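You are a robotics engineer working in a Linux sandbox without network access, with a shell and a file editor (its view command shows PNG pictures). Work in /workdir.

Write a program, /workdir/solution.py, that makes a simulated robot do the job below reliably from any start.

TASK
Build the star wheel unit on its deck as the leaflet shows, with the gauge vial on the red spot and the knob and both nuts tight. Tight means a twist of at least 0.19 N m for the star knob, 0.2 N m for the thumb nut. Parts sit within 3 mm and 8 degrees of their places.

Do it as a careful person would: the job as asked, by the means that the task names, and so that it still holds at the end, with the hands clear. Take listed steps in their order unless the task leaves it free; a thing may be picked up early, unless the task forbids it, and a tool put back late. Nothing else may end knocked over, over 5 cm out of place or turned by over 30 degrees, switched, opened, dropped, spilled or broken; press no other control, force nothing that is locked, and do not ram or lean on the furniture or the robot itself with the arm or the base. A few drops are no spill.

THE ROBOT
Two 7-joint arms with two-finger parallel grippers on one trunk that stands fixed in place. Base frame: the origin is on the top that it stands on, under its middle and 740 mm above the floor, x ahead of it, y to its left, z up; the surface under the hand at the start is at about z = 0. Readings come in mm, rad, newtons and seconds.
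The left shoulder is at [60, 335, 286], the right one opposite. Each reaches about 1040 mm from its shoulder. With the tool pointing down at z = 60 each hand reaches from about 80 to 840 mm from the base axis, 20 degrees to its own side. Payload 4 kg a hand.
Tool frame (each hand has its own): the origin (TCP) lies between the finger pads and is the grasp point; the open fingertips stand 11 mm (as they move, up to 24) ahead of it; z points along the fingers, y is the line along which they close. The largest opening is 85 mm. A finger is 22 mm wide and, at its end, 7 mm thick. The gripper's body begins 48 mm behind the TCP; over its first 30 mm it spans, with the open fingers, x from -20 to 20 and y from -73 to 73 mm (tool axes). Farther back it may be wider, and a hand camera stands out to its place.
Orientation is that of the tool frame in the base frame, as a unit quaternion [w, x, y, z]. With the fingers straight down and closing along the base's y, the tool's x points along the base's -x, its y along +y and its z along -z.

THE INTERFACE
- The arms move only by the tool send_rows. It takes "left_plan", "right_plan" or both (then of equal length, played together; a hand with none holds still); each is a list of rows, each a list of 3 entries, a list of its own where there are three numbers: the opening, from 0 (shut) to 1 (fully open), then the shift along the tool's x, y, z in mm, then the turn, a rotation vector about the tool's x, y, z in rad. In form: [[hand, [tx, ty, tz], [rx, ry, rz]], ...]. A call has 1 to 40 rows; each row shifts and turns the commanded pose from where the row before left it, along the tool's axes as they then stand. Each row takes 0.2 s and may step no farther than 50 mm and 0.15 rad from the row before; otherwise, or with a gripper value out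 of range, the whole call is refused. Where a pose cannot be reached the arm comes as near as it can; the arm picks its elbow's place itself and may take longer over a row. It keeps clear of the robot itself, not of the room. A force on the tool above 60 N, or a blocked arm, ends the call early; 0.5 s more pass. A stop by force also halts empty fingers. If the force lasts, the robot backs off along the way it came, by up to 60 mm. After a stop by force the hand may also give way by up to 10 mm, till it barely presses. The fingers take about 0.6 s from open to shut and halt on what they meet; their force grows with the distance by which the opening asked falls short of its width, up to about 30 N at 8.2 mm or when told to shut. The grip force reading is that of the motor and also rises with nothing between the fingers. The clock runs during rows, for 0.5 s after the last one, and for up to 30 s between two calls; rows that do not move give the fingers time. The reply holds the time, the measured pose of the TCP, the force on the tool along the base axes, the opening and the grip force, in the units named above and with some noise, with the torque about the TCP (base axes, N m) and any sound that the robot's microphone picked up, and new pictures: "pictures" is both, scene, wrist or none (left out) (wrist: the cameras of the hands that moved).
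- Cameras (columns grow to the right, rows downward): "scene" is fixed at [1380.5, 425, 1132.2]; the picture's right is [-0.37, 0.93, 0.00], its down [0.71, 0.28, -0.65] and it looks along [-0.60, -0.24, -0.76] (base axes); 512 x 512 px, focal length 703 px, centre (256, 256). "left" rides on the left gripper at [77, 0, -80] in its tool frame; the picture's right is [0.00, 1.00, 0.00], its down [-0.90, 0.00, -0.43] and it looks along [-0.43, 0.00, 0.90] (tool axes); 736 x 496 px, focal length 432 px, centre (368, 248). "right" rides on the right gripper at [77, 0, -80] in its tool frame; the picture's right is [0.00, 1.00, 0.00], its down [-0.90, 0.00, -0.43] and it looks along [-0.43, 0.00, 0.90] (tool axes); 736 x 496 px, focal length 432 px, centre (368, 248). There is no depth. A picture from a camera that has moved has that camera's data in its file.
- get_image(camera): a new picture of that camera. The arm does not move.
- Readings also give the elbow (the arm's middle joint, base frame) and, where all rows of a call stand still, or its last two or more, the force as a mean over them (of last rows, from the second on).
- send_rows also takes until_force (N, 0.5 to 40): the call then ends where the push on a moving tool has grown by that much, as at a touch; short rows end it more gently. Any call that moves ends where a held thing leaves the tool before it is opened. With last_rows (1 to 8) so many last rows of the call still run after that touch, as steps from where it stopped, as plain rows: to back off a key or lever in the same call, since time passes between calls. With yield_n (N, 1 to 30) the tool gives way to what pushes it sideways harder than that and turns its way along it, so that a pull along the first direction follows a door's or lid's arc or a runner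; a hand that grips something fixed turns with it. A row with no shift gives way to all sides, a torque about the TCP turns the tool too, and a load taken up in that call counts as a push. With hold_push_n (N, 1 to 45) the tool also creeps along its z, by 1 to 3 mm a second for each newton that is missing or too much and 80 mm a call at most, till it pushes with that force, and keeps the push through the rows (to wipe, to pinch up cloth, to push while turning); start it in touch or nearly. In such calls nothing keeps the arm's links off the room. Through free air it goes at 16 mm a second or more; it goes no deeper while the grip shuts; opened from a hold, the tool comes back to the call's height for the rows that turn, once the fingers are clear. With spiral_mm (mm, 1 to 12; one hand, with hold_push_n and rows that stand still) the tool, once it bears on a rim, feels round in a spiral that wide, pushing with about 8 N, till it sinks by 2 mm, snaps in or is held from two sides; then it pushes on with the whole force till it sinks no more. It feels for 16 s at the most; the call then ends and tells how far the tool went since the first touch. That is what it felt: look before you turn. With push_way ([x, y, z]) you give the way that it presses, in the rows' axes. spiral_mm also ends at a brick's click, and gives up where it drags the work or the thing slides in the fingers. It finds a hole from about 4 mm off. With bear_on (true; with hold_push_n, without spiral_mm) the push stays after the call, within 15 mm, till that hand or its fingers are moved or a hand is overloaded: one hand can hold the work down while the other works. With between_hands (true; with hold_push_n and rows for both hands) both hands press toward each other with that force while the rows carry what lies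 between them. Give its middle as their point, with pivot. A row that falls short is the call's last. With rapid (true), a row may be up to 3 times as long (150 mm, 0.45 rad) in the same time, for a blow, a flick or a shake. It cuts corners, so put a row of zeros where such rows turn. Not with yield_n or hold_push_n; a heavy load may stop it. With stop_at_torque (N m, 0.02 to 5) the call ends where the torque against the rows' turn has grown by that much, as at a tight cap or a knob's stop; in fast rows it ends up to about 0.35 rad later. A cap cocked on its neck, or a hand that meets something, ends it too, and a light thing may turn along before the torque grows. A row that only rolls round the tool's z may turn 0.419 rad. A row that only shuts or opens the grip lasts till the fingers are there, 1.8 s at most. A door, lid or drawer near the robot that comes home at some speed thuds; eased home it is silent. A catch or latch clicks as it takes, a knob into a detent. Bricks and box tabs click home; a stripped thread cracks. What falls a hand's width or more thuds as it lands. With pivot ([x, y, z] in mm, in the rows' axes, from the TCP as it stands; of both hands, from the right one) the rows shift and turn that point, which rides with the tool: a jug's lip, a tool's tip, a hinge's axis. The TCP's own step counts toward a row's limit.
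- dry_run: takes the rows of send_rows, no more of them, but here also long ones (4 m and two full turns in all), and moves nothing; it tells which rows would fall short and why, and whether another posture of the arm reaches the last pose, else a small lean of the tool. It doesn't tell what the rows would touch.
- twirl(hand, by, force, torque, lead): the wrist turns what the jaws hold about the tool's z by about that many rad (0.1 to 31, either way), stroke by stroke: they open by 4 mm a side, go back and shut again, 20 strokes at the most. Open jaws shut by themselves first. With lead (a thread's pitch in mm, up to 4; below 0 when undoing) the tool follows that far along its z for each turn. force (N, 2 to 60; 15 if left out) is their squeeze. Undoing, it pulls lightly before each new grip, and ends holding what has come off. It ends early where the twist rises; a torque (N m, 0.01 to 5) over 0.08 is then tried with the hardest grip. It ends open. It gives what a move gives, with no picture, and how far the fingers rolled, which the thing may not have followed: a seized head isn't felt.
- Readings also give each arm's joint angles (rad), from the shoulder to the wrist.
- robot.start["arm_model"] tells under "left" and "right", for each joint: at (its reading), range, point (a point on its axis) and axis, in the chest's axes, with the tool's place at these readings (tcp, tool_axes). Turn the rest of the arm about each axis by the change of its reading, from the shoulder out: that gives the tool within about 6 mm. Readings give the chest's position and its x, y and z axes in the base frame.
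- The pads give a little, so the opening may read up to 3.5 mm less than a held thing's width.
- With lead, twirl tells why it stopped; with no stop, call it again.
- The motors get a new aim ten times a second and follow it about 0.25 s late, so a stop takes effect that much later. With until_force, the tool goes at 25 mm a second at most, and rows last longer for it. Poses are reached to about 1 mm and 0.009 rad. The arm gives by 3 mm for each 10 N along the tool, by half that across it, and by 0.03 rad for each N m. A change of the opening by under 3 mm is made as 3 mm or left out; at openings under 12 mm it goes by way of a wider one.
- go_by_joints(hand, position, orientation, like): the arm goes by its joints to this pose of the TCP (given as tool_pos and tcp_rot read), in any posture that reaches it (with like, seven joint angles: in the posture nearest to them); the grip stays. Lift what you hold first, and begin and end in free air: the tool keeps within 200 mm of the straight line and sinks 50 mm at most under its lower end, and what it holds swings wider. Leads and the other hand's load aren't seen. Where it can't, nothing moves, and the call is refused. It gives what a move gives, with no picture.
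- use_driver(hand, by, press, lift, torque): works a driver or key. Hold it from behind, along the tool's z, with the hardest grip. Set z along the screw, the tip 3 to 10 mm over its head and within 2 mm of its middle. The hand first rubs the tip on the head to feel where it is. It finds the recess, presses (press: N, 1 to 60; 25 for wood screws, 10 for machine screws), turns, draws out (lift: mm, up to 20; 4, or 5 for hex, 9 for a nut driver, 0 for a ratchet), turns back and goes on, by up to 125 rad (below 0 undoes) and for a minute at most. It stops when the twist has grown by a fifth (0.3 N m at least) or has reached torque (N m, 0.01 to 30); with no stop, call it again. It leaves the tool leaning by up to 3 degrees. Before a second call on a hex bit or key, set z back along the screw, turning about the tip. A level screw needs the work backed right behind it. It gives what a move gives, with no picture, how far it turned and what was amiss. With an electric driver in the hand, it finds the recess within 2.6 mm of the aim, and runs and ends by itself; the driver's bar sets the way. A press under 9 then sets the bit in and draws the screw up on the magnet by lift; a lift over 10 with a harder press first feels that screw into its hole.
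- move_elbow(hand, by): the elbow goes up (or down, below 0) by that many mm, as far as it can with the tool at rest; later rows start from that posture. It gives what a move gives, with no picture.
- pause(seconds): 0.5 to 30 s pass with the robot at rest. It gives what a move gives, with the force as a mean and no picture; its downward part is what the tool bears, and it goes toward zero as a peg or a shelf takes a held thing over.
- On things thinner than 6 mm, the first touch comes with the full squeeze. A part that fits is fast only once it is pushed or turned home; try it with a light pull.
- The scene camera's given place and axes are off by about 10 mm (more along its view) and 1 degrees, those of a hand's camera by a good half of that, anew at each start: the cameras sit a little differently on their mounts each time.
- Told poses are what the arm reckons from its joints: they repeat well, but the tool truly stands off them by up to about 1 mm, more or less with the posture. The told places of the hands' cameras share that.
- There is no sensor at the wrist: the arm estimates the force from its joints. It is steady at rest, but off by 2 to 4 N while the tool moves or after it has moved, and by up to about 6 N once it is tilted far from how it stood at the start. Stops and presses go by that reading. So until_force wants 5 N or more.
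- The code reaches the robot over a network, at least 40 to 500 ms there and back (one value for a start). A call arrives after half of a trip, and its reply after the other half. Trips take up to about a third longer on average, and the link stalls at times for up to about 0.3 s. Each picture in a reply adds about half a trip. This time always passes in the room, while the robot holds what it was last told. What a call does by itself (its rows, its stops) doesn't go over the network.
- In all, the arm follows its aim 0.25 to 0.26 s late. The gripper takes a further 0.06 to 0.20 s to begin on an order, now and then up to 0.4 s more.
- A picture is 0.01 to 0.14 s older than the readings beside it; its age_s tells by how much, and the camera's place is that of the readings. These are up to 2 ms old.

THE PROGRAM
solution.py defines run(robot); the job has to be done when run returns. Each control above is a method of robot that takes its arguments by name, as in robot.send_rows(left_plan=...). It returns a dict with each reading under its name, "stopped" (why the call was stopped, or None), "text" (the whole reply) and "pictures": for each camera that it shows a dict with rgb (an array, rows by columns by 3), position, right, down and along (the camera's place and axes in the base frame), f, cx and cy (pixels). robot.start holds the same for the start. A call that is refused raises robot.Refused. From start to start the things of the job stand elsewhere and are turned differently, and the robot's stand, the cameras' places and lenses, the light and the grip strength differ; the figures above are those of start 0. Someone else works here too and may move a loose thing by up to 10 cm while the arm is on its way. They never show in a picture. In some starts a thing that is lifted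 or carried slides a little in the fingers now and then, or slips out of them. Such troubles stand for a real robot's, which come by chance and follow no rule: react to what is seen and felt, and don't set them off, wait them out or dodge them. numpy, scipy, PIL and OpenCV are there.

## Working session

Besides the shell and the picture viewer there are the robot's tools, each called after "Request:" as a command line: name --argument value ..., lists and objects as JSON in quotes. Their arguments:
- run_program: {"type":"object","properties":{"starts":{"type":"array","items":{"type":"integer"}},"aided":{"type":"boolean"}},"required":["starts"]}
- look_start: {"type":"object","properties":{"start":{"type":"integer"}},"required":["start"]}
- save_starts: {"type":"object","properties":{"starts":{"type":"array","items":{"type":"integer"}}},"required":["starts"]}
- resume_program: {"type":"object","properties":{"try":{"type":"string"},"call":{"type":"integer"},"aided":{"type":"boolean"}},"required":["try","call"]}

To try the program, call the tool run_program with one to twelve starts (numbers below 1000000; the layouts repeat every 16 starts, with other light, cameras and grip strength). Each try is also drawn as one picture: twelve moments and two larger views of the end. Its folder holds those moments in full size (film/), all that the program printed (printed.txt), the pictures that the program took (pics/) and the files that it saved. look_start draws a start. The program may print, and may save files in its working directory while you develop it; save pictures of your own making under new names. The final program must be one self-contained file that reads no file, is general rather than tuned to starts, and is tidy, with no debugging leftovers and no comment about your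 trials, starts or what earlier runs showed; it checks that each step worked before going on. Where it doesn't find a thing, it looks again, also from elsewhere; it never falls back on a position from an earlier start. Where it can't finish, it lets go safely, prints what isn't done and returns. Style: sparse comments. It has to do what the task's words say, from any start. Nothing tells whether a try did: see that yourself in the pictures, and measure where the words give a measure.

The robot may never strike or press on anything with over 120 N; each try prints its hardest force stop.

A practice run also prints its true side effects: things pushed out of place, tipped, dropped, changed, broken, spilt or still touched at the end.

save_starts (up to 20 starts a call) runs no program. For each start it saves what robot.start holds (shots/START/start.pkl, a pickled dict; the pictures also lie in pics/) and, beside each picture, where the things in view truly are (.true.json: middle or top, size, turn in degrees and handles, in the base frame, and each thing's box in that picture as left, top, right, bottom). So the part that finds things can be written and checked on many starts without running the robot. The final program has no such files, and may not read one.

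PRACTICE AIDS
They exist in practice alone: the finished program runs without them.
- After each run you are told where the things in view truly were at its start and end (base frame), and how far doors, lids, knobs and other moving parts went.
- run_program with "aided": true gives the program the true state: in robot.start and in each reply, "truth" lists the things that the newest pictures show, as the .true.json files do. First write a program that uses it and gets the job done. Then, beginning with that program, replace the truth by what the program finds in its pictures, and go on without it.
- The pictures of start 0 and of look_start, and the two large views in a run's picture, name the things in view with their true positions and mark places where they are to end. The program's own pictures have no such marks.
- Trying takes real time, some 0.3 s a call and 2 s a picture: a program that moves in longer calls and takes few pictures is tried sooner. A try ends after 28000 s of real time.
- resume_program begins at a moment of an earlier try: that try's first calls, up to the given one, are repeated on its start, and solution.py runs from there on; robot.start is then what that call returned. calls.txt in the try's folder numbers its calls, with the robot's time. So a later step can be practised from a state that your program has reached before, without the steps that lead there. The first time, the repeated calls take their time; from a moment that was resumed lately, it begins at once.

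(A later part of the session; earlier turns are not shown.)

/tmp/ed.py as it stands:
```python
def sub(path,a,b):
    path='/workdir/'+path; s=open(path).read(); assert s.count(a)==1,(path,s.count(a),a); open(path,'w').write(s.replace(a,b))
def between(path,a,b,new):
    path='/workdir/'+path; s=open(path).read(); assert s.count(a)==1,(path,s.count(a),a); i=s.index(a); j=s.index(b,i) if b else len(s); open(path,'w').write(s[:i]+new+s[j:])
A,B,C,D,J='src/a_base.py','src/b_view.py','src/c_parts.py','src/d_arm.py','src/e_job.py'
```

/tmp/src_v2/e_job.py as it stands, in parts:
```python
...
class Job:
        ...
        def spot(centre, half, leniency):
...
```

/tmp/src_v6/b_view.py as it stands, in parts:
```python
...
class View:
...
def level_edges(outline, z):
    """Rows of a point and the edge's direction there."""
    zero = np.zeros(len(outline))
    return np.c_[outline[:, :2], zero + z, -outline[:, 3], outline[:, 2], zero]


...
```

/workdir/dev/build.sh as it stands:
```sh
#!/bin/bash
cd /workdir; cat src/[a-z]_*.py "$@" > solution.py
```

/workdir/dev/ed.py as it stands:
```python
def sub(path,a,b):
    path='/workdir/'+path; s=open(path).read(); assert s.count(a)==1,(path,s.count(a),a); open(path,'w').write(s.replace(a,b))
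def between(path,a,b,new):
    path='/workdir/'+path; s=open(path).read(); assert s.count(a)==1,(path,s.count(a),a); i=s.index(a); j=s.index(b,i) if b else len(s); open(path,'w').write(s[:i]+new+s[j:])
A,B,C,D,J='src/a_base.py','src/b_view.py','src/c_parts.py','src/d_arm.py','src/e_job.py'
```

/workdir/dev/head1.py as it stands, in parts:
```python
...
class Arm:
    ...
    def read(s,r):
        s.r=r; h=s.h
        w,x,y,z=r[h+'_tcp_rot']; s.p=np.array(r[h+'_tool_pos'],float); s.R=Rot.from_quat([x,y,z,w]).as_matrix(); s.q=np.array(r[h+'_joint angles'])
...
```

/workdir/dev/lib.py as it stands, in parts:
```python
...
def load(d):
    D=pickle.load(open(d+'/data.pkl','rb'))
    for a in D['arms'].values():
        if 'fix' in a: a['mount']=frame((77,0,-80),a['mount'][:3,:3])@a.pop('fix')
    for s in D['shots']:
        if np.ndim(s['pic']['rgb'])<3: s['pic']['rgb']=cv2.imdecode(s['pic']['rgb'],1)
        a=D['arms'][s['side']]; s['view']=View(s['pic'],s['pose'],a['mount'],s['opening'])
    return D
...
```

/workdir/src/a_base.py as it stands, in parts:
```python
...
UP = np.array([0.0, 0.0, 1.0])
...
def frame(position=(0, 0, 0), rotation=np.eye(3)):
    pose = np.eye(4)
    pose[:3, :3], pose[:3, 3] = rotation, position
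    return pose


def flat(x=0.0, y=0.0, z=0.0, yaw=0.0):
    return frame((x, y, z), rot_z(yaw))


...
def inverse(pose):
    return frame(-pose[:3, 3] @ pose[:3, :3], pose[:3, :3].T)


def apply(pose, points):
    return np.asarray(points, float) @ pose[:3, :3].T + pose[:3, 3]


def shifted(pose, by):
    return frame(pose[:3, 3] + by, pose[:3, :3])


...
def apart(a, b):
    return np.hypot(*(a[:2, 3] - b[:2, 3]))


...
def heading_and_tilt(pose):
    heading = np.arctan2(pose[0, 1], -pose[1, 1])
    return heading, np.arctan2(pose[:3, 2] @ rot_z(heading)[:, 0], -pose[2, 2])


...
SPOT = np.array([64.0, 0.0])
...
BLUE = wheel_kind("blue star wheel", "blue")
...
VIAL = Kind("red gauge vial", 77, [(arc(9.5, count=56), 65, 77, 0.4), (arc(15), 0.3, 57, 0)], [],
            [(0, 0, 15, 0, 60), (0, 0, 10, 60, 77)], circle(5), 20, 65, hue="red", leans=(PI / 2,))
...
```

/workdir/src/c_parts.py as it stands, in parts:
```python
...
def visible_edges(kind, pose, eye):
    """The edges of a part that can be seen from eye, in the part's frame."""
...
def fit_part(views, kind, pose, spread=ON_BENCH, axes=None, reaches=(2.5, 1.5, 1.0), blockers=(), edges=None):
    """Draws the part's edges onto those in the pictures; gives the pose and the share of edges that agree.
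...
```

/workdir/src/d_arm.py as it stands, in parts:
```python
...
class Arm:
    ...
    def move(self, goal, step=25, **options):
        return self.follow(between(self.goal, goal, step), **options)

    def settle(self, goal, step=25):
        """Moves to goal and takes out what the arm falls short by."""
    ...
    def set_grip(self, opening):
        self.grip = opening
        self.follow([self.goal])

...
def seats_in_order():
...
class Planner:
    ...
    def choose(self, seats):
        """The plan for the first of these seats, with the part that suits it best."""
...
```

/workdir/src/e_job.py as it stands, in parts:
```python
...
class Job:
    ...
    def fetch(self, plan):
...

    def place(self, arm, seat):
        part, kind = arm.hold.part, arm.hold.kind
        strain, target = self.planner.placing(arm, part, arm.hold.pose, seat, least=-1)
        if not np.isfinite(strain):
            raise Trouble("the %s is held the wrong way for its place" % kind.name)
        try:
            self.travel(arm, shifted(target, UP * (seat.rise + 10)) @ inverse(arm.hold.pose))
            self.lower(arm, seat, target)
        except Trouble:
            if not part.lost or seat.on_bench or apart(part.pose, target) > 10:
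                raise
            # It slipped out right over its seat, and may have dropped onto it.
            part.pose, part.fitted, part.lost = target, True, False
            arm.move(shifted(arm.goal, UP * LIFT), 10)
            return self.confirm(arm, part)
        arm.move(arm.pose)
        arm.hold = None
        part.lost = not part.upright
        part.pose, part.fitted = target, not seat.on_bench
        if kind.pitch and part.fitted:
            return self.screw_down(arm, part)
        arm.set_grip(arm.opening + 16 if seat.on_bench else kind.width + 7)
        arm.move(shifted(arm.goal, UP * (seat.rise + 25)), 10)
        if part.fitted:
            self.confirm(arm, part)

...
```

```bash
cd /workdir; cp /tmp/solution_v8.py solution.py; for s in 171 162; do grep -A40 'choose.*vial' runs/049_start$s/log.txt | cut -c1-220; echo; done; grep -E 'confirm.*white' runs/049*/log.txt | cut -c1-200; sed -n '455,485p' runs/048_start171/calls.txt | tr '\n' ';'
```

```text
1007.9 #422  choose  -> left red gauge vial head -0.33 tilt 0.70 spare 16 cost 1.55 
1011.8 #424    close_look left red gauge vial [910.36  39.52  38.86] 1  TRUE [910.0, 40.0, 39.0] yaw 45.0 tilt 0 -> 0.67 
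1016.5 #429    close_look left red gauge vial [910.07  39.4   38.85] 1  TRUE [910.0, 40.0, 39.0] yaw 45.0 tilt 0 -> 0.31 
1027.1 #439  fetch left red gauge vial head -0.33 tilt 0.70 spare 16 cost 1.55 ->  open 20.4 grip 44 f [-3.7 -1.  -0.6] change [0. 0. 0.] [0. 0. 0.] at [909.69  40.35  78.02] TRUE [909.0, 41.0, 78.0] yaw 45.0 tilt 1
1035.0 #440        vial base [ 2.2   0.01 66.39] axis [-0.14 -0.56] ok True f [-2.1 -2.2  0.6] []
1035.7 #441          vial base [ 2.15 -0.31 66.89] axis [-0.18 -0.34] ok True f [-2.1 -2.2  0.6] ['pictures']
1035.7 #441        update   -> 0.87 
1035.7 #441      check_hold left seat[64.  0.  0.] [600.14  64.04  11.65] ->  open 20.4 grip 44 f [-2.1 -2.2  0.6] change [-0.19 -0.04  0.01] [0.01 0.09 0.  ] at [600.49  66.22 117.04] TRUE [600.0, 67.0, 117.0] yaw -26.0
1035.7 #441        pocket [-0.3  -0.29  0.  ] heading 3.140947933759768 tilt 0.6998420315138083
1036.6 #442        vial base [10.96 -0.39 61.2 ] axis [-0.29 -0.61] ok True f [-2.  -1.7 -1. ] []
1037.3 #443        vial base [10.13 -0.53 59.94] axis [ 0.29 -0.03] ok True f [-1.2 -1.2 -0.9] []
1038.1 #444        vial base [10.13 -0.53 60.14] axis [ 0.29 -0.03] ok True f [-1.3 -1.2 -1. ] []
1038.8 #445        vial base [ 9.44 -0.79 59.71] axis [-0.16  0.68] ok True f [-1.2 -1.1 -1.8] []
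1040.3 #446        vial base [ 9.42 -0.76 39.22] axis [-0.03  0.55] ok True f [-1.1 -0.8 -1.1] ['until_force']
1042.1 #447        vial base [-0.86 -1.48 40.01] axis [-0.16  0.68] ok True f [-0.5 -0.6 -1. ] ['until_force']
1044.7 #448        vial base [-0.38 -0.86  2.72] axis [-0.03  0.55] ok True f [-1.7 -1.2 -1.3] ['until_force']
1045.4 #449        vial base [-0.31 -0.77  2.4 ] axis [-0.21  0.47] ok True f [-1.7 -1.2 -1.3] []
1046.2 #450        vial base [-0.29  0.26  3.25] axis [ 0.42 -0.19] ok True f [-1.6 -0.9 -1.3] []
1046.9 #451        vial base [0.33 0.52 2.99] axis [-0.47 -0.52] ok True f [-1.3 -0.5 -0.7] []
1047.7 #452        vial base [ 0.04 -0.11  3.51] axis [-0.16  0.52] ok True f [-1.5 -0.5 -0.3] []
1048.6 #453        vial base [-0.26 -0.58  0.31] axis [-0.16  0.68] ok True f [-2.2  0.5  4.5] ['until_force']
1048.6 #453    lower left seat[64.  0.  0.] [600.14  64.04  11.65] ->  open 20.4 grip 43 f [-2.2  0.5  4.5] change [-0.19 -0.04  0.01] [0.01 0.09 0.  ] at [600.46  63.72  50.45] TRUE [600.0, 64.0, 51.0] yaw -26.0 tilt 0
1049.4 #454      vial base [-0.26 -0.58  0.31] axis [-0.16  0.68] ok True f [-2.3  0.6  4.4] ['pictures']
1049.4 #454    update   -> 0.96 
1049.4 #454    share 0.96
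1050.3 #455      vial base [-9.22 -0.78 -6.58] axis [11.4   0.64] ok True f [-2.2  0.5  4.3] []
1051.0 #456      vial base [-9.32 -0.78 -6.58] axis [11.4   0.64] ok True f [-1.6 -0.2  1.8] []
1055.1 #459    confirm left red gauge vial [600.14  64.04  50.15] -70  TRUE [600.0, 65.0, 51.0] yaw -26.0 tilt 0 ->  

1256.3 #477  choose  -> left red gauge vial head -0.27 tilt 0.26 spare 16 cost 0.42 
1259.7 #479    close_look left red gauge vial [776.89 128.33  38.76] 0  TRUE [777.0, 127.0, 39.0] yaw 112.0 tilt 0 -> 1.02 
1264.6 #484    close_look left red gauge vial [777.26 128.47  38.73] 1  TRUE [777.0, 127.0, 39.0] yaw 112.0 tilt 0 -> 0.41 
1275.7 #493  fetch left red gauge vial head -0.27 tilt 0.26 spare 16 cost 0.42 ->  open 20.5 grip 28 f [-1.5 -0.2 -2.1] change [0. 0. 0.] [0. 0. 0.] at [776.33 129.6   79.03] TRUE [777.0, 129.0, 79.0] yaw 112.0 tilt 1
1281.3 #494        vial base [ 1.47  0.53 66.02] axis [-0.51  0.2 ] ok True f [-1.   0.2  0. ] []
1282.3 #495          vial base [ 1.47  0.53 65.92] axis [-0.51  0.2 ] ok True f [-1.   0.2 -0.1] ['pictures']
1282.3 #495        update   -> 0.98 
1282.3 #495      check_hold left seat[64.  0.  0.] [599.98  64.95  12.31] ->  open 20.5 grip 28 f [-1.   0.2 -0.1] change [0.01 0.03 0.02] [0.02 0.   0.  ] at [599.39  66.24 116.75] TRUE [600.0, 65.0, 116.0] yaw 98.0 til
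1282.3 #495        pocket [-0.3  -0.01  0.  ] heading -2.0958911291553455 tilt 0.2624241224588991
1283.4 #496        vial base [10.92  0.51 59.04] axis [-0.34  0.17] ok True f [-1.8 -1.4  0.4] []
1284.3 #497        vial base [ 9.37 -0.99 60.65] axis [0.36 0.39] ok True f [-1.5 -1.3 -2.2] []
1285.3 #498        vial base [ 9.98 -0.01 59.84] axis [-0.52  0.19] ok True f [-0.2 -0.1 -0.6] []
1287.0 #499        vial base [10.18 -0.11 39.54] axis [-0.52  0.19] ok True f [-1.  -0.2  0.9] ['until_force']
1288.8 #500        vial base [-0.12 -0.18 40.04] axis [-0.52  0.19] ok True f [-2.5 -0.6 -1.5] ['until_force']
1291.5 #501        vial base [ 0.68 -0.38  2.64] axis [-0.52  0.19] ok True f [-2.2  0.1  1.9] ['until_force']
1292.4 #502        vial base [ 0.68 -0.38  2.94] axis [-0.52  0.19] ok True f [-2.2  0.1  1.9] []
1293.6 #503        vial base [ 0.4  -0.34 -0.26] axis [-0.32  0.14] ok True f [-3.  -0.8  4.6] ['until_force']
1293.6 #503    lower left seat[64.  0.  0.] [599.98  64.95  12.31] ->  open 20.5 grip 27 f [-3.  -0.8  4.6] change [0.01 0.03 0.02] [0.02 0.   0.  ] at [600.26  65.22  50.55] TRUE [601.0, 64.0, 51.0] yaw 98.0 tilt 0
1294.5 #504      vial base [ 0.4  -0.44 -0.26] axis [-0.32  0.14] ok True f [-2.9 -0.8  4.4] ['pictures']
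1294.5 #504    update   -> 0.71 
1294.5 #504    share 0.7146859419973273
1295.8 #505      vial base [ 0.38 -0.39 -0.25] axis [-0.33  0.07] ok True f [-2.8 -0.7  4.5] []
1296.8 #506      vial base [ 0.41 -0.71 -0.25] axis [-0.47  0.31] ok True f [-2.  -1.2  2.7] []
1301.4 #509    confirm left red gauge vial [599.98  64.95  50.81] -13  TRUE [600.0, 65.0, 51.0] yaw 98.0 tilt 0 ->  

runs/049_start162/log.txt: 316.0 #145    confirm left white star wheel [600.14   0.95  33.31] 0  TRUE [600.0, 0.0, 33.0] yaw 90.0 tilt 0 ->  
runs/049_start171/log.txt: 286.5 #146    confirm left white star wheel [600.17   0.04  32.65] 90  TRUE [600.0, 0.0, 33.0] yaw 0.0 tilt 0 ->  
455 1080.4 s send_rows;456 1082.9 s send_rows;457 1083.7 s send_rows;458 1084.4 s send_rows;459 1085.2 s send_rows;460 1085.9 s send_rows;461 1086.9 s send_rows;462 1087.8 s send_rows;463 1088.7 s send_rows;464 1091.1 s send_rows;465 1091.8 s send_rows;466 1097.9 s send_rows;467 1098.7 s send_rows;468 1099.5 s send_rows;469 1100.2 s send_rows;470 1101.0 s send_rows;471 1101.7 s send_rows;472 1102.5 s send_rows;473 1103.3 s send_rows;474 1104.1 s send_rows;475 1104.8 s send_rows;476 1105.6 s send_rows;477 1107.5 s send_rows;478 1108.3 s send_rows;479 1109.0 s send_rows;480 1109.8 s send_rows;481 1110.5 s send_rows;482 1112.2 s send_rows;483 1112.9 s send_rows;484 1114.3 s send_rows;485 1123.1 s send_rows;
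```

```bash
cd /workdir; cat > dev/t_spot2.py <<'E'
exec(open('/workdir/dev/lib.py').read())
import os
out=[]
for f in sorted(glob.glob('runs/0[2-4]*/data.pkl')):
    d=os.path.dirname(f)
    try: D=pickle.load(open(f,'rb'))
    except Exception: continue
    S=D['shots']
    if not S or 'held' not in S[0]: continue
    for i,s in enumerate(S[:-1]):
        if not(s.get('held') and s['held'][0]==VIAL.name and s['tag'].endswith('check_hold')): continue
        t=[q for q in S[i+1:i+3] if q['tag'].endswith('confirm')]
        if not t: continue
        t=t[0]; side=s['side']; a=D['arms'][side]; deck=a['deck']
        if 'fix' in a: continue
        held=s['held'][1]
        def pose(r): w,x,y,z=r[side+'_tcp_rot']; return frame(r[side+'_tool_pos'],Rotation.from_quat([x,y,z,w]).as_matrix())
        tr=[x for x in D['trace'] if s['call']<x[0]<t['call'] and x[3][side+'_opening']<23]
        base=[(inverse(deck)@pose(x[3])@held)[:3,3]-(*SPOT,0) for x in tr[-3:]]
        p=dict(t['pic'],rgb=cv2.imdecode(t['pic']['rgb'],1)); v=View(p,t['pose'],a['mount'],t['opening'])
        pv,sv=fit_part([v],VIAL,deck@flat(*SPOT),(3,3,.05,5e-4,5e-4,.01),reaches=(3,2,1.2),edges=level_edges(VIAL.layers[0][0],77))
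        blue=deck@flat(z=46); e=visible_edges(BLUE,blue,v.eye); e=e[(np.hypot(*e[:,:2].T)>30)&(e[:,2]>5)]
        pb,sb=fit_part([v],BLUE,blue,(2,2,.05,5e-4,5e-4,.05),blockers=[(*apply(deck,(*SPOT,0))[:2],15,0,89)],edges=e)
        o=apply(inverse(deck),pv[:3,3])[:2]-SPOT; b=apply(inverse(deck),pb[:3,3])[:2]
        print(d[5:],'tilt %.2f'%heading_and_tilt(s['pose'])[1],'reckoned',*base,'seen',o,'rel',o-b,'%.2f %.2f'%(sv,sb),flush=True)
        if sv>.6 and sb>.4: out.append((*base[-1][:2],*o,*(o-b)))
    del D,S
O=np.array(out); print(len(O),'sd reckoned',O[:,:2].std(0),'rel',O[:,4:].std(0),'rel - reckoned',(O[:,4:]-O[:,:2]).std(0),'mean',O.mean(0))
E
python dev/t_spot2.py
```

```text
027_start66 tilt 0.27 reckoned [-0.43  0.04 40.22] [-0.81 -0.61  0.32] [-0.46 -0.14  0.42] seen [-0.65 -0.72] rel [-0.86 -0.68] 0.98 0.88
027_start68 tilt 0.85 reckoned [ 0.11 -0.63 40.6 ] [ 0.05 -0.68 -0.06] [ 0.11 -1.07 -0.05] seen [ 0.06 -0.86] rel [ 0.14 -0.95] 0.95 0.97
027_start72 tilt 0.01 reckoned [-0.54  0.17 40.02] [-0.07  0.18 -0.69] [-0.07  0.18 -0.69] seen [-0.45  0.93] rel [-0.46  0.6 ] 0.88 0.77
027_start73 tilt 0.00 reckoned [-0.1  -0.09 40.79] [-0.6  -0.39 -0.21] [ 0.21  0.71 -0.21] seen [-0.29  0.07] rel [-0.27  0.37] 0.98 0.76
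027_start77 tilt 0.70 reckoned [-0.16 -0.26 39.69] [ 0.34 -0.86 -0.01] [ 0.45 -1.06  0.04] seen [ 0.92 -1.5 ] rel [ 0.71 -1.86] 1.00 0.83
033_start104 tilt -0.01 reckoned [-0.79  0.3   2.87] [-0.08 -0.42  0.06] [ 0.06 -0.31  0.26] seen [-0.06 -0.77] rel [ 0.49 -0.45] 1.00 0.91
033_start105 tilt 0.00 reckoned [-0.36 -0.38  2.91] [-0.74 -0.26  0.11] [-0.74 -0.26  0.11] seen [-0.63 -0.76] rel [-1.06 -0.59] 0.98 0.90
035_start120 tilt 0.00 reckoned [-0.78  0.47  2.88] [-1.08  0.97 -0.32] [-0.98  0.67  0.08] seen [-1.01  1.1 ] rel [-0.88  0.85] 0.86 0.78
035_start121 tilt 0.97 reckoned [-0.34  0.02  2.83] [ 0.09  0.44 -0.73] [ 0.18  0.33 -0.72] seen [-0.06  1.03] rel [-0.06  1.03] 0.77 0.00
035_start122 tilt 0.27 reckoned [-0.01 -0.41  2.76] [-0.54 -0.26 -0.24] [-0.44 -0.36 -0.24] seen [-0.75 -0.4 ] rel [-0.97  0.02] 0.91 0.79
035_start123 tilt 0.70 reckoned [-0.49 -0.26  3.13] [-0.75 -0.32  1.34] [-0.75 -0.47  1.44] seen [-1.09 -0.82] rel [-0.93 -0.46] 0.88 0.90
035_start124 tilt 0.50 reckoned [-0.26  0.85  2.91] [-0.46  0.05 -0.39] [-0.46  0.05 -0.39] seen [-0.19 -0.04] rel [-0.29  0.22] 0.94 0.85
035_start125 tilt 0.70 reckoned [-0.16  1.93  2.97] [-0.06  1.03  1.27] [0.44 1.38 1.3 ] seen [0.73 1.48] rel [0.07 1.31] 0.73 0.86
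036_start128 tilt -0.01 reckoned [-0.47 -0.98  3.62] [-0.47 -0.88 -0.48] [-0.36 -0.58 -0.38] seen [-0.3 -1.2] rel [-0.74 -0.79] 0.82 0.69
036_start129 tilt -0.01 reckoned [ 0.24 -0.25  2.78] [ 0.4  -0.53  0.48] [ 0.3  -0.63  0.48] seen [0.31 0.06] rel [ 0.12 -0.02] 0.96 0.86
036_start130 tilt 0.25 reckoned [0.01 0.93 2.87] [-0.27  0.78 -0.13] [-0.17  1.08 -0.03] seen [-0.03  1.12] rel [-0.4   1.27] 0.98 0.82
036_start131 tilt 0.25 reckoned [ 0.82 -0.9   2.95] [ 0.52 -0.79 -1.45] [ 0.68 -0.22 -1.35] seen [-0.04 -1.02] rel [ 0.2  -0.99] 0.96 0.91
040_start139 tilt 0.70 reckoned [ 0.25 -0.02  2.29] [-0.19 -0.27 -0.09] [ 0.13  0.3  -0.1 ] seen [ 0.72 -0.12] rel [-0.22 -0.07] 0.93 0.93
040_start142 tilt 0.71 reckoned [-0.55  1.28  4.04] [-0.77  1.34 -0.17] [-0.92  1.2  -0.16] seen [-0.87  1.5 ] rel [-0.98  1.07] 0.95 1.00
049_start162 tilt 0.26 reckoned [ 0.37 -0.42 -0.28] [ 0.37 -0.42 -0.28] [ 0.4  -0.74 -0.27] seen [ 0.88 -0.24] rel [ 0.7  -0.19] 1.00 0.87
049_start171 tilt 0.70 reckoned [-0.42 -0.69  0.3 ] [-0.42 -0.79  0.3 ] [-0.52 -0.79  0.3 ] seen [ 0.12 -0.56] rel [ 0.09 -0.18] 0.94 0.90
20 sd reckoned [0.48 0.72] rel [0.56 0.8 ] rel - reckoned [0.33 0.41] mean [-0.15 -0.05 -0.13 -0.14 -0.28 -0.08]
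```

```bash
cd /workdir; python - <<'E'
exec(open('dev/ed.py').read())
sub(J,'''            self.lower(arm, seat, target)
        except Trouble:''','''            self.lower(arm, seat, target)
            self.ease_off(arm, seat, target)
        except Trouble:''')
sub(J,'''        arm.move(arm.pose)
        arm.hold = None
''','''        arm.hold = None
''')
sub(J,'''    def place(self, arm, seat):
''','''    def ease_off(self, arm, seat, target):
        """Takes the push off a part that has been set down; the vial, which has play, is set true on its spot."""
        arm.move(arm.pose)
        held = arm.hold.pose
        if arm.hold.kind is VIAL and not seat.on_bench:
            free = frame((*target[:2, 3], (arm.pose @ held)[2, 3] + 0.7), target[:3, :3])
            for _ in range(3):
                if apart(arm.pose @ held, target) > 0.8:
                    arm.settle(free @ inverse(held))

    def place(self, arm, seat):
''')
E
cat > dev/x_spot2.py <<'E'
import os
RESUME={'171':('049_start171',422),'162':('049_start162',477)}[open('/tmp/which').read().strip()]
def DEV_RUN(job):
    for p in job.room.parts: p.tight=p.fitted
    re=Job.ease_off
    def base(arm): return (inverse(arm.deck)@arm.pose@arm.hold.pose)[:3,3]-(*SPOT,0)
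    def ease(self,arm,seat,target):
        a=base(arm); re(self,arm,seat,target); LOG('EASE',a,'->',base(arm),np.round(arm.reply[arm.side+'_ft_force'],1))
    Job.ease_off=ease
    seats=seats_in_order()[7]; seat=seats[0]
    plan=job.planner.choose(seats); job.fetch(plan); arm=plan.arm; part=plan.part
    rng=np.random.default_rng(0); rl=Job.lower
    def lower(self,arm,seat,target):
        rl(self,arm,seat,shifted(target,arm.deck[:3,1]*rng.uniform(-1.5,1.5)))
    Job.lower=lower
    for k in range(10):
        hold=arm.hold; job.place(arm,seat)
        v=View(arm.reply['pictures'][arm.side],arm.pose,arm.mount,arm.opening); deck=arm.deck
        pv,sv=fit_part([v],VIAL,deck@flat(*SPOT),(3,3,.05,5e-4,5e-4,.01),reaches=(3,2,1.2),edges=level_edges(VIAL.layers[0][0],77))
        blue=deck@flat(z=46); e=visible_edges(BLUE,blue,v.eye); e=e[(np.hypot(*e[:,:2].T)>30)&(e[:,2]>5)]
        pb,sb=fit_part([v],BLUE,blue,(2,2,.05,5e-4,5e-4,.05),blockers=[(*apply(deck,(*SPOT,0))[:2],15,0,89)],edges=e)
        o=apply(inverse(deck),pv[:3,3])[:2]-SPOT; b=apply(inverse(deck),pb[:3,3])[:2]
        LOG('SEEN',o,'rel',o-b,'%.2f %.2f'%(sv,sb))
        if k==9: break
        grasp=frame(pv[:3,3],part.pose[:3,:3])@inverse(hold.pose)
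        arm.set_grip(36); arm.settle(shifted(grasp,UP*20)); arm.move(grasp,5,until_force=8); arm.settle(grasp); arm.set_grip(0)
        arm.move(shifted(arm.goal,UP*70),4,until_force=10); arm.hold=hold; part.fitted=False
E
echo 171 > /tmp/which; dev/build.sh dev/x_log.py dev/x_spot2.py
```

```text
(no output)
```

Request:
resume_program --try "049_start171" --call 422 --aided true

```text
start 171: the program ran to its end; ended at 1384 s after 311 calls; force stops 0; side effects: none; picture: runs/050_start171/film.png
truly, at the start (base frame, mm): bronze collar middle [385.0, -1.0, 5.0], turned -92.0 degrees; white star wheel middle [887.0, 180.0, 11.0], turned -44.0 degrees; black spacer middle [528.0, -143.0, 7.0], turned -82.0 degrees; blue star wheel middle [830.0, -85.0, 11.0], turned -57.0 degrees; curved guide middle [224.0, -201.0, 6.0], turned 6.0 degrees; red gauge vial middle [910.0, 40.0, 39.0], turned 45.0 degrees; clamp disc middle [194.0, -4.0, 5.0], turned 140.0 degrees; steel sleeve middle [750.0, 172.0, 11.0], turned -101.0 degrees; steel sleeve middle [231.0, 90.0, 11.0], turned 153.0 degrees; star knob middle [410.0, 145.0, 14.0], turned 162.0 degrees; thumb nut middle [317.0, -85.0, 13.0], turned -78.0 degrees; thumb nut middle [529.0, 174.0, 13.0], turned -124.0 degrees; leaflet middle [587.0, -294.0, 133.0], turned -179.0 degrees
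truly, at the end (base frame, mm): white star wheel middle [600.0, 0.0, 33.0], turned 0.0 degrees; blue star wheel middle [600.0, 0.0, 69.0], turned 0.0 degrees; curved guide middle [600.0, 82.0, 40.0], turned 180.0 degrees; red gauge vial middle [600.0, 64.0, 51.0], turned 118.0 degrees; clamp disc middle [194.0, -4.0, 5.0], turned 140.0 degrees; steel sleeve middle [672.0, 75.0, 23.0], turned -73.0 degrees; star knob middle [410.0, 145.0, 14.0], turned 162.0 degrees; thumb nut middle [528.0, 75.0, 59.0], turned -77.0 degrees; thumb nut middle [672.0, 75.0, 59.0], turned -134.0 degrees; leaflet middle [587.0, -294.0, 133.0], turned -179.0 degrees
time 1384.4 calls 733 real 275
```

```bash
cd /workdir; grep -E 'EASE|SEEN|STOP|!!|SOUND' runs/050_start171/log.txt | cut -c1-160; echo 162 > /tmp/which
```

```text
1048.9 #455    EASE [-0.44  0.6   0.52] -> [-0.12  0.68  0.6 ] [-2.3 -0.8  0. ]
1053.0 #458  SEEN [-0.17 -0.19] rel [-0.29 -0.21] 0.88 0.90
1087.8 #491    EASE [-0.53 -1.57 -0.4 ] -> [0.59 0.02 0.19] [-1.1 -1.3 -0.4]
1091.9 #494  SEEN [ 0.42 -0.4 ] rel [ 0.61 -0.28] 0.94 0.93
1123.6 #523    EASE [-1.15 -1.7  -0.21] -> [-0.19 -0.09  0.77] [-1.8 -0.5 -0.1]
1127.7 #526  SEEN [0.03 0.03] rel [ 0.12 -0.16] 0.89 0.88
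1162.3 #558    EASE [-2.04 -1.27  2.06] -> [0.22 0.72 2.18] [-3.3 -6.1  3.4]
1167.3 #561  SEEN [-0.93 -0.26] rel [-1.17 -0.33] 0.61 0.89
1193.6 #582    EASE [-0.19  0.84  0.13] -> [-0.23  0.65  0.16] [-0.2 -0.4  1.9]
1198.2 #585  SEEN [-0.62  0.35] rel [-0.52  0.3 ] 0.98 0.93
1245.3 #617    EASE [0.11 0.83 0.16] -> [-0.51 -0.02  0.35] [-1.9  2.9 -0.3]
1249.4 #620  SEEN [-0.56  0.44] rel [-0.56  0.44] 1.00 0.00
1277.2 #644    EASE [-0.5  -0.22  0.43] -> [-0.47  0.05  0.45] [-2.7  2.4  1.7]
1281.2 #647  SEEN [-0.85 -0.14] rel [-0.85 -0.14] 1.00 0.00
1311.2 #673    EASE [0.31 0.86 0.11] -> [0.59 0.22 0.48] [-4.  2.  0.]
1315.7 #676  SEEN [0.17 0.4 ] rel [0.17 0.4 ] 1.00 0.00
1344.7 #700    EASE [0.09 0.4  0.24] -> [0.19 0.6  0.34] [-3.4  2.   0.8]
1349.4 #703  SEEN [-0.53  0.32] rel [-0.53  0.32] 1.00 0.00
1379.7 #730    EASE [-0.09  0.78  0.35] -> [-0.33 -0.68  1.56] [-3.   1.8  0.7]
1384.4 #733  SEEN [-0.38 -0.09] rel [-0.38 -0.09] 0.98 0.00
```

Request:
resume_program --try "049_start162" --call 477 --aided true

```text
start 162: the program ran to its end; ended at 1673 s after 309 calls; force stops 0; side effects: none; picture: runs/051_start162/film.png
truly, at the start (base frame, mm): bronze collar middle [346.0, 273.0, 5.0], turned 158.0 degrees; white star wheel middle [894.0, 132.0, 11.0], turned 168.0 degrees; black spacer middle [657.0, 160.0, 7.0], turned 56.0 degrees; blue star wheel middle [905.0, -93.0, 11.0], turned -30.0 degrees; curved guide middle [284.0, -197.0, 6.0], turned -98.0 degrees; red gauge vial middle [777.0, 127.0, 39.0], turned 112.0 degrees; clamp disc middle [513.0, -115.0, 5.0], turned -26.0 degrees; steel sleeve middle [231.0, -4.0, 11.0], turned 56.0 degrees; steel sleeve middle [328.0, 110.0, 11.0], turned -86.0 degrees; star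 knob middle [304.0, -33.0, 14.0], turned 112.0 degrees; thumb nut middle [489.0, 244.0, 13.0], turned -6.0 degrees; thumb nut middle [356.0, 29.0, 13.0], turned 108.0 degrees; leaflet middle [598.0, -302.0, 133.0], turned 177.0 degrees
truly, at the end (base frame, mm): white star wheel middle [600.0, 0.0, 33.0], turned 90.0 degrees; blue star wheel middle [600.0, 0.0, 69.0], turned -90.0 degrees; curved guide middle [600.0, 82.0, 40.0], turned 180.0 degrees; red gauge vial middle [599.0, 65.0, 51.0], turned 96.0 degrees; clamp disc middle [513.0, -115.0, 5.0], turned -26.0 degrees; star knob middle [304.0, -33.0, 14.0], turned 112.0 degrees; thumb nut middle [672.0, 75.0, 59.0], turned -46.0 degrees; thumb nut middle [528.0, 75.0, 59.0], turned 102.0 degrees; leaflet middle [598.0, -302.0, 133.0], turned 177.0 degrees
time 1673.1 calls 786 real 324
```

```bash
cd /workdir; grep -E 'EASE|SEEN|STOP|!!|SOUND' runs/051_start162/log.txt | cut -c1-160; dev/build.sh; awk 'length>120' solution.py | wc -l; diff /tmp/solution_v8.py solution.py; cp solution.py /tmp/solution_v9.py; md5sum solution.py
```

```text
1300.6 #510    EASE [ 0.35 -0.67 -0.02] -> [-0.2   0.21  0.87] [ 0.  -0.9 -0.2]
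1305.2 #513  SEEN [0.   0.31] rel [-0.42  0.1 ] 0.98 0.89
1339.1 #538    EASE [-0.02 -0.74  0.71] -> [-0.02 -0.64  0.71] [-1.5  0.8  0. ]
1344.2 #541  SEEN [ 0.12 -0.38] rel [-0.14 -0.55] 1.00 0.93
1384.4 #573    EASE [-0.86 -1.33  0.15] -> [0.17 0.34 0.95] [ 0.  -1.5  0.2]
1389.0 #576  SEEN [0.29 0.3 ] rel [0.1  0.26] 0.98 0.88
1425.8 #604    EASE [ 0.38 -2.43 -0.05] -> [-0.25 -0.    1.04] [-1.5  0.  -0.5]
1431.0 #607  SEEN [-0.24  0.24] rel [-0.63  0.12] 0.98 0.90
1466.5 #634    EASE [-0.29  0.08 -0.07] -> [-0.27  0.07 -0.07] [-2.2  0.4  2.4]
1471.1 #637  SEEN [0.18 0.31] rel [-0.54  0.27] 0.98 0.76
1504.9 #662    EASE [0.03 0.78 0.02] -> [0.03 0.78 0.02] [-1.4  0.3  0.8]
1510.0 #665  SEEN [-0.04  0.75] rel [-0.45  0.57] 1.00 0.83
1546.1 #692    EASE [-0.13  0.15 -0.45] -> [-0.18 -0.03 -0.45] [-1.2 -0.7  1.5]
1551.2 #695  SEEN [-0.18 -0.07] rel [-0.46  0.05] 0.98 0.87
1584.0 #719    EASE [0.13 0.08 0.31] -> [0.36 0.16 0.31] [-1.1 -0.2  0.3]
1588.7 #722  SEEN [ 0.32 -0.17] rel [ 0.2 -0.3] 1.00 0.90
1624.3 #749    EASE [-0.29 -0.69 -0.37] -> [-0.03 -0.59 -0.18] [-2.1  0.5 -0.3]
1629.0 #752  SEEN [ 0.06 -1.37] rel [-0.21 -1.18] 1.00 0.90
1668.5 #783    EASE [0.28 0.83 0.02] -> [-0.33 -0.07  0.31] [-2.  -0.1 -0.2]
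1673.1 #786  SEEN [0.72 0.9 ] rel [0.45 0.94] 0.98 0.87
0
1801a1802,1811
>     def ease_off(self, arm, seat, target):
>         """Takes the push off a part that has been set down; the vial, which has play, is set true on its spot."""
>         arm.move(arm.pose)
>         held = arm.hold.pose
>         if arm.hold.kind is VIAL and not seat.on_bench:
>             free = frame((*target[:2, 3], (arm.pose @ held)[2, 3] + 0.7), target[:3, :3])
>             for _ in range(3):
>                 if apart(arm.pose @ held, target) > 0.8:
>                     arm.settle(free @ inverse(held))
> 
1809a1820
>             self.ease_off(arm, seat, target)
1817d1827
<         arm.move(arm.pose)
87b94d83cdf49da95a34957c90cc0e7f  solution.py
```

Request:
run_program --starts '[172,173,174,175,176,177,178,179]'

```text
start 172: the program ran to its end; ended at 1597 s after 620 calls; force stops 0; side effects: none; picture: runs/052_start172/film.png
truly, at the start (base frame, mm): bronze collar middle [276.0, 106.0, 5.0], turned -137.0 degrees; white star wheel middle [1000.0, 145.0, 11.0], turned 141.0 degrees; black spacer middle [433.0, 13.0, 7.0], turned 46.0 degrees; blue star wheel middle [826.0, -76.0, 11.0], turned -116.0 degrees; curved guide middle [244.0, -155.0, 6.0], turned -26.0 degrees; red gauge vial middle [874.0, 55.0, 39.0], turned 17.0 degrees; clamp disc middle [175.0, 184.0, 5.0], turned -162.0 degrees; steel sleeve middle [627.0, -140.0, 11.0], turned -11.0 degrees; star knob middle [542.0, -146.0, 14.0], turned 62.0 degrees; thumb nut middle [413.0, 76.0, 13.0], turned 26.0 degrees; thumb nut middle [459.0, -132.0, 13.0], turned -120.0 degrees; leaflet middle [661.0, -295.0, 133.0], turned -180.0 degrees
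truly, at the end (base frame, mm): white star wheel middle [600.0, 0.0, 33.0], turned 180.0 degrees; blue star wheel middle [600.0, 0.0, 69.0], turned -90.0 degrees; curved guide middle [600.0, 82.0, 40.0], turned 180.0 degrees; red gauge vial middle [600.0, 63.0, 51.0], turned 51.0 degrees; clamp disc middle [600.0, 0.0, 85.0], turned 61.0 degrees; star knob middle [600.0, 0.0, 105.0], turned 88.0 degrees; thumb nut middle [672.0, 75.0, 59.0], turned 10.0 degrees; thumb nut middle [528.0, 75.0, 59.0], turned -126.0 degrees; leaflet middle [661.0, -295.0, 133.0], turned -180.0 degrees
The star wheel unit is built.

start 173: the program ran to its end; ended at 2124 s after 737 calls; force stops 0; side effects: none; picture: runs/052_start173/film.png
truly, at the start (base frame, mm): bronze collar middle [374.0, 38.0, 5.0], turned -163.0 degrees; white star wheel middle [757.0, 223.0, 11.0], turned 149.0 degrees; black spacer middle [521.0, 278.0, 7.0], turned -163.0 degrees; blue star wheel middle [854.0, 49.0, 11.0], turned -1.0 degrees; curved guide middle [241.0, -138.0, 6.0], turned 159.0 degrees; red gauge vial middle [879.0, -62.0, 39.0], turned 118.0 degrees; clamp disc middle [209.0, 76.0, 5.0], turned -69.0 degrees; steel sleeve middle [404.0, -49.0, 11.0], turned -12.0 degrees; steel sleeve middle [564.0, 176.0, 11.0], turned -18.0 degrees; star knob middle [298.0, 160.0, 14.0], turned -34.0 degrees; thumb nut middle [713.0, -153.0, 13.0], turned -164.0 degrees; thumb nut middle [582.0, -159.0, 13.0], turned 67.0 degrees; leaflet middle [640.0, -314.0, 133.0], turned -179.0 degrees
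truly, at the end (base frame, mm): white star wheel middle [600.0, 0.0, 33.0], turned 90.0 degrees; blue star wheel middle [600.0, 0.0, 69.0], turned -90.0 degrees; curved guide middle [600.0, 82.0, 40.0], turned -180.0 degrees; red gauge vial middle [600.0, 64.0, 51.0], turned 90.0 degrees; clamp disc middle [600.0, 0.0, 85.0], turned -109.0 degrees; star knob middle [600.0, 0.0, 105.0], turned -40.0 degrees; thumb nut middle [528.0, 75.0, 59.0], turned -161.0 degrees; thumb nut middle [672.0, 75.0, 59.0], turned -50.0 degrees; leaflet middle [640.0, -314.0, 133.0], turned -179.0 degrees
Trying again: the thumb nut is not where it was
Trying again: the red gauge vial slipped out of the fingers
The star wheel unit is built.

start 174: the program ran to its end; ended at 1868 s after 648 calls; force stops 0; side effects: none; picture: runs/052_start174/film.png
truly, at the start (base frame, mm): bronze collar middle [350.0, 78.0, 5.0], turned -94.0 degrees; white star wheel middle [779.0, 227.0, 11.0], turned 28.0 degrees; black spacer middle [535.0, 164.0, 7.0], turned 111.0 degrees; blue star wheel middle [966.0, 128.0, 11.0], turned -176.0 degrees; curved guide middle [209.0, -187.0, 6.0], turned 52.0 degrees; red gauge vial middle [885.0, -43.0, 39.0], turned 130.0 degrees; clamp disc middle [233.0, 234.0, 5.0], turned -5.0 degrees; steel sleeve middle [388.0, -80.0, 11.0], turned 143.0 degrees; steel sleeve middle [596.0, -113.0, 11.0], turned -39.0 degrees; star knob middle [355.0, -2.0, 14.0], turned -16.0 degrees; thumb nut middle [355.0, 145.0, 13.0], turned 43.0 degrees; thumb nut middle [146.0, 98.0, 13.0], turned 120.0 degrees; leaflet middle [609.0, -249.0, 133.0], turned 179.0 degrees
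truly, at the end (base frame, mm): white star wheel middle [600.0, 0.0, 33.0], turned 0.0 degrees; blue star wheel middle [600.0, 0.0, 69.0], turned 90.0 degrees; curved guide middle [600.0, 82.0, 40.0], turned 180.0 degrees; red gauge vial middle [601.0, 63.0, 51.0], turned 61.0 degrees; clamp disc middle [600.0, 1.0, 85.0], turned -108.0 degrees; star knob middle [600.0, 0.0, 105.0], turned 11.0 degrees; thumb nut middle [528.0, 75.0, 59.0], turned 15.0 degrees; thumb nut middle [672.0, 75.0, 59.0], turned 132.0 degrees; leaflet middle [609.0, -249.0, 133.0], turned 179.0 degrees
The star wheel unit is built.

start 175: the program ran to its end; ended at 1746 s after 598 calls; force stops 0; side effects: none; picture: runs/052_start175/film.png
truly, at the start (base frame, mm): bronze collar middle [358.0, -130.0, 5.0], turned 117.0 degrees; white star wheel middle [230.0, 305.0, 11.0], turned 137.0 degrees; black spacer middle [478.0, -74.0, 7.0], turned 21.0 degrees; blue star wheel middle [422.0, 294.0, 11.0], turned 109.0 degrees; curved guide middle [608.0, -281.0, 6.0], turned 179.0 degrees; red gauge vial middle [398.0, 499.0, 39.0], turned -156.0 degrees; clamp disc middle [171.0, -81.0, 5.0], turned 174.0 degrees; steel sleeve middle [190.0, -237.0, 11.0], turned 20.0 degrees; steel sleeve middle [374.0, -251.0, 11.0], turned -15.0 degrees; thumb nut middle [447.0, -238.0, 13.0], turned -103.0 degrees; thumb nut middle [254.0, -255.0, 13.0], turned 127.0 degrees; leaflet middle [633.0, 43.0, 133.0], turned -88.0 degrees
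truly, at the end (base frame, mm): white star wheel middle [350.0, 50.0, 33.0], turned -180.0 degrees; blue star wheel middle [350.0, 50.0, 69.0], turned 90.0 degrees; curved guide middle [268.0, 50.0, 40.0], turned -90.0 degrees; red gauge vial middle [286.0, 50.0, 51.0], turned 132.0 degrees; clamp disc middle [350.0, 50.0, 85.0], turned 168.0 degrees; steel sleeve middle [275.0, -23.0, 23.0], turned -59.0 degrees; star knob middle [350.0, 50.0, 105.0], turned 178.0 degrees; thumb nut middle [275.0, 122.0, 59.0], turned -77.0 degrees; thumb nut middle [275.0, -22.0, 59.0], turned 117.0 degrees
Trying again: the white star wheel is not where it was
The star wheel unit is built.

start 176: the program ran to its end; ended at 1663 s after 609 calls; force stops 0; side effects: none; picture: runs/052_start176/film.png
truly, at the start (base frame, mm): bronze collar middle [422.0, 167.0, 5.0], turned 73.0 degrees; white star wheel middle [902.0, 132.0, 11.0], turned -136.0 degrees; black spacer middle [487.0, -104.0, 7.0], turned -53.0 degrees; blue star wheel middle [816.0, -66.0, 11.0], turned 97.0 degrees; curved guide middle [248.0, -192.0, 6.0], turned 30.0 degrees; red gauge vial middle [927.0, -84.0, 39.0], turned 123.0 degrees; clamp disc middle [185.0, 112.0, 5.0], turned 0.0 degrees; steel sleeve middle [617.0, -121.0, 11.0], turned 154.0 degrees; steel sleeve middle [299.0, 40.0, 11.0], turned 170.0 degrees; star knob middle [185.0, 9.0, 14.0], turned 163.0 degrees; thumb nut middle [487.0, 146.0, 13.0], turned 126.0 degrees; thumb nut middle [343.0, 91.0, 13.0], turned -3.0 degrees; leaflet middle [614.0, -256.0, 133.0], turned 179.0 degrees
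truly, at the end (base frame, mm): white star wheel middle [600.0, 0.0, 33.0], turned -90.0 degrees; blue star wheel middle [600.0, 0.0, 69.0], turned -180.0 degrees; curved guide middle [600.0, 82.0, 40.0], turned 180.0 degrees; red gauge vial middle [600.0, 63.0, 51.0], turned -151.0 degrees; clamp disc middle [600.0, 1.0, 85.0], turned -30.0 degrees; star knob middle [600.0, 0.0, 105.0], turned -168.0 degrees; thumb nut middle [672.0, 75.0, 59.0], turned 152.0 degrees; thumb nut middle [528.0, 75.0, 59.0], turned -19.0 degrees; leaflet middle [614.0, -256.0, 133.0], turned 179.0 degrees
The star wheel unit is built.

start 177: the program ran to its end; ended at 1854 s after 826 calls; force stops 0; side effects: none; picture: runs/052_start177/film.png
truly, at the start (base frame, mm): bronze collar middle [510.0, 202.0, 5.0], turned -87.0 degrees; white star wheel middle [804.0, 127.0, 11.0], turned 154.0 degrees; black spacer middle [283.0, 251.0, 7.0], turned -42.0 degrees; blue star wheel middle [835.0, -46.0, 11.0], turned 174.0 degrees; curved guide middle [237.0, -125.0, 6.0], turned -173.0 degrees; red gauge vial middle [656.0, 199.0, 39.0], turned 145.0 degrees; clamp disc middle [532.0, -132.0, 5.0], turned 71.0 degrees; steel sleeve middle [560.0, 184.0, 11.0], turned 75.0 degrees; steel sleeve middle [259.0, -220.0, 11.0], turned 34.0 degrees; star knob middle [305.0, 19.0, 14.0], turned 54.0 degrees; thumb nut middle [405.0, -37.0, 13.0], turned -44.0 degrees; thumb nut middle [177.0, -18.0, 13.0], turned 76.0 degrees; leaflet middle [610.0, -290.0, 133.0], turned 179.0 degrees
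truly, at the end (base frame, mm): white star wheel middle [550.0, 0.0, 33.0], turned -180.0 degrees; blue star wheel middle [550.0, 0.0, 69.0], turned 90.0 degrees; curved guide middle [550.0, 82.0, 40.0], turned 180.0 degrees; red gauge vial middle [550.0, 63.0, 51.0], turned 128.0 degrees; clamp disc middle [551.0, 0.0, 85.0], turned 85.0 degrees; star knob middle [550.0, 0.0, 105.0], turned 89.0 degrees; thumb nut middle [622.0, 75.0, 59.0], turned -95.0 degrees; thumb nut middle [478.0, 75.0, 59.0], turned 61.0 degrees; leaflet middle [610.0, -290.0, 133.0], turned 179.0 degrees
Trying again: the steel sleeve slipped out of the fingers
Trying again: the curved guide slipped out of the fingers
Trying again: the thumb nut slipped out of the fingers
The star wheel unit is built.

start 178: the program ran to its end; ended at 1602 s after 605 calls; force stops 0; side effects: none; picture: runs/052_start178/film.png
truly, at the start (base frame, mm): bronze collar middle [346.0, 273.0, 5.0], turned 158.0 degrees; white star wheel middle [894.0, 132.0, 11.0], turned 168.0 degrees; black spacer middle [657.0, 160.0, 7.0], turned 56.0 degrees; blue star wheel middle [905.0, -93.0, 11.0], turned -30.0 degrees; curved guide middle [284.0, -197.0, 6.0], turned -98.0 degrees; red gauge vial middle [777.0, 127.0, 39.0], turned 112.0 degrees; clamp disc middle [513.0, -115.0, 5.0], turned -26.0 degrees; steel sleeve middle [231.0, -4.0, 11.0], turned 56.0 degrees; steel sleeve middle [328.0, 110.0, 11.0], turned -86.0 degrees; star knob middle [304.0, -33.0, 14.0], turned 112.0 degrees; thumb nut middle [489.0, 244.0, 13.0], turned -6.0 degrees; thumb nut middle [356.0, 29.0, 13.0], turned 108.0 degrees; leaflet middle [598.0, -302.0, 133.0], turned 177.0 degrees
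truly, at the end (base frame, mm): white star wheel middle [600.0, 0.0, 33.0], turned 89.0 degrees; blue star wheel middle [600.0, 0.0, 69.0], turned -90.0 degrees; curved guide middle [600.0, 82.0, 40.0], turned -180.0 degrees; red gauge vial middle [600.0, 63.0, 51.0], turned 98.0 degrees; clamp disc middle [600.0, 1.0, 85.0], turned 34.0 degrees; star knob middle [600.0, 0.0, 105.0], turned 141.0 degrees; thumb nut middle [528.0, 75.0, 59.0], turned -43.0 degrees; thumb nut middle [672.0, 75.0, 59.0], turned -50.0 degrees; leaflet middle [598.0, -302.0, 133.0], turned 177.0 degrees
The star wheel unit is built.

start 179: the program ran to its end; ended at 1770 s after 698 calls; force stops 0; side effects: none; picture: runs/052_start179/film.png
truly, at the start (base frame, mm): bronze collar middle [418.0, 202.0, 5.0], turned -160.0 degrees; white star wheel middle [677.0, 221.0, 11.0], turned -179.0 degrees; black spacer middle [495.0, 187.0, 7.0], turned -74.0 degrees; blue star wheel middle [837.0, 33.0, 11.0], turned -123.0 degrees; curved guide middle [178.0, -41.0, 6.0], turned -16.0 degrees; red gauge vial middle [664.0, -31.0, 39.0], turned -27.0 degrees; clamp disc middle [273.0, -254.0, 5.0], turned 15.0 degrees; steel sleeve middle [326.0, -78.0, 11.0], turned -109.0 degrees; steel sleeve middle [340.0, 150.0, 11.0], turned 178.0 degrees; thumb nut middle [524.0, -162.0, 13.0], turned -143.0 degrees; thumb nut middle [136.0, 58.0, 13.0], turned -54.0 degrees; leaflet middle [571.0, -294.0, 133.0], turned -180.0 degrees
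truly, at the end (base frame, mm): white star wheel middle [500.0, 0.0, 33.0], turned -180.0 degrees; blue star wheel middle [500.0, 0.0, 69.0], turned -180.0 degrees; curved guide middle [500.0, 82.0, 40.0], turned 180.0 degrees; red gauge vial middle [499.0, 63.0, 51.0], turned -26.0 degrees; clamp disc middle [500.0, 1.0, 85.0], turned 99.0 degrees; star knob middle [500.0, 0.0, 105.0], turned 9.0 degrees; thumb nut middle [572.0, 75.0, 59.0], turned -147.0 degrees; thumb nut middle [428.0, 75.0, 59.0], turned -83.0 degrees; leaflet middle [571.0, -294.0, 133.0], turned -180.0 degrees
Trying again: the thumb nut did not get tight
The star wheel unit is built.
```

```bash
cd /workdir; d=runs/052_start179; awk '{t=$2; if($4=="twirl") printf "%s twirl ends %.0f lasts %.1f\n",$1,t,t-p; p=t}' $d/calls.txt; ls $d/pics | grep png | tr '\n' ' ' | cut -c900-
```

```text
331 twirl ends 565 lasts 33.0
339 twirl ends 634 lasts 62.8
347 twirl ends 712 lasts 69.4
352 twirl ends 740 lasts 23.4
360 twirl ends 763 lasts 15.8
367 twirl ends 794 lasts 25.3
375 twirl ends 810 lasts 8.0
383 twirl ends 843 lasts 26.5
391 twirl ends 859 lasts 8.6
398 twirl ends 899 lasts 34.4
406 twirl ends 915 lasts 8.7
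425 twirl ends 962 lasts 29.5
433 twirl ends 981 lasts 11.5
469 twirl ends 1055 lasts 32.6
476 twirl ends 1122 lasts 62.1
483 twirl ends 1200 lasts 70.0
488 twirl ends 1230 lasts 25.8
496 twirl ends 1250 lasts 12.7
512 twirl ends 1294 lasts 26.7
517 twirl ends 1308 lasts 8.6
525 twirl ends 1349 lasts 35.1
532 twirl ends 1368 lasts 11.6
660 twirl ends 1574 lasts 33.4
668 twirl ends 1644 lasts 63.9
673 twirl ends 1721 lasts 71.2
678 twirl ends 1738 lasts 13.2
685 twirl ends 1755 lasts 11.7
ng 399_left.png 408_left.png 415_left.png 424_left.png 432_left.png 441_left.png 448_left.png 457_left.png 465_left.png 477_left.png 485_left.png 493_left.png 497_left.png 508_left.png 512_left.png 522_left.png 530_left.png 538_left.png 543_left.png 551_left.png 557_left.png 568_left.png 573_left.png 582_left.png 589_left.png 594_left.png 599_left.png 610_left.png 613_left.png 628_left.png 631_left.png 636_left.png 647_left.png 651_left.png 660_left.png 663_right.png 668_right.png 676_right.png 679_right.png 690_left.png 695_left.png 706_left.png 709_left.png 719_left.png 728_left.png 734_left.png 739_left.png 746_left.png 
```

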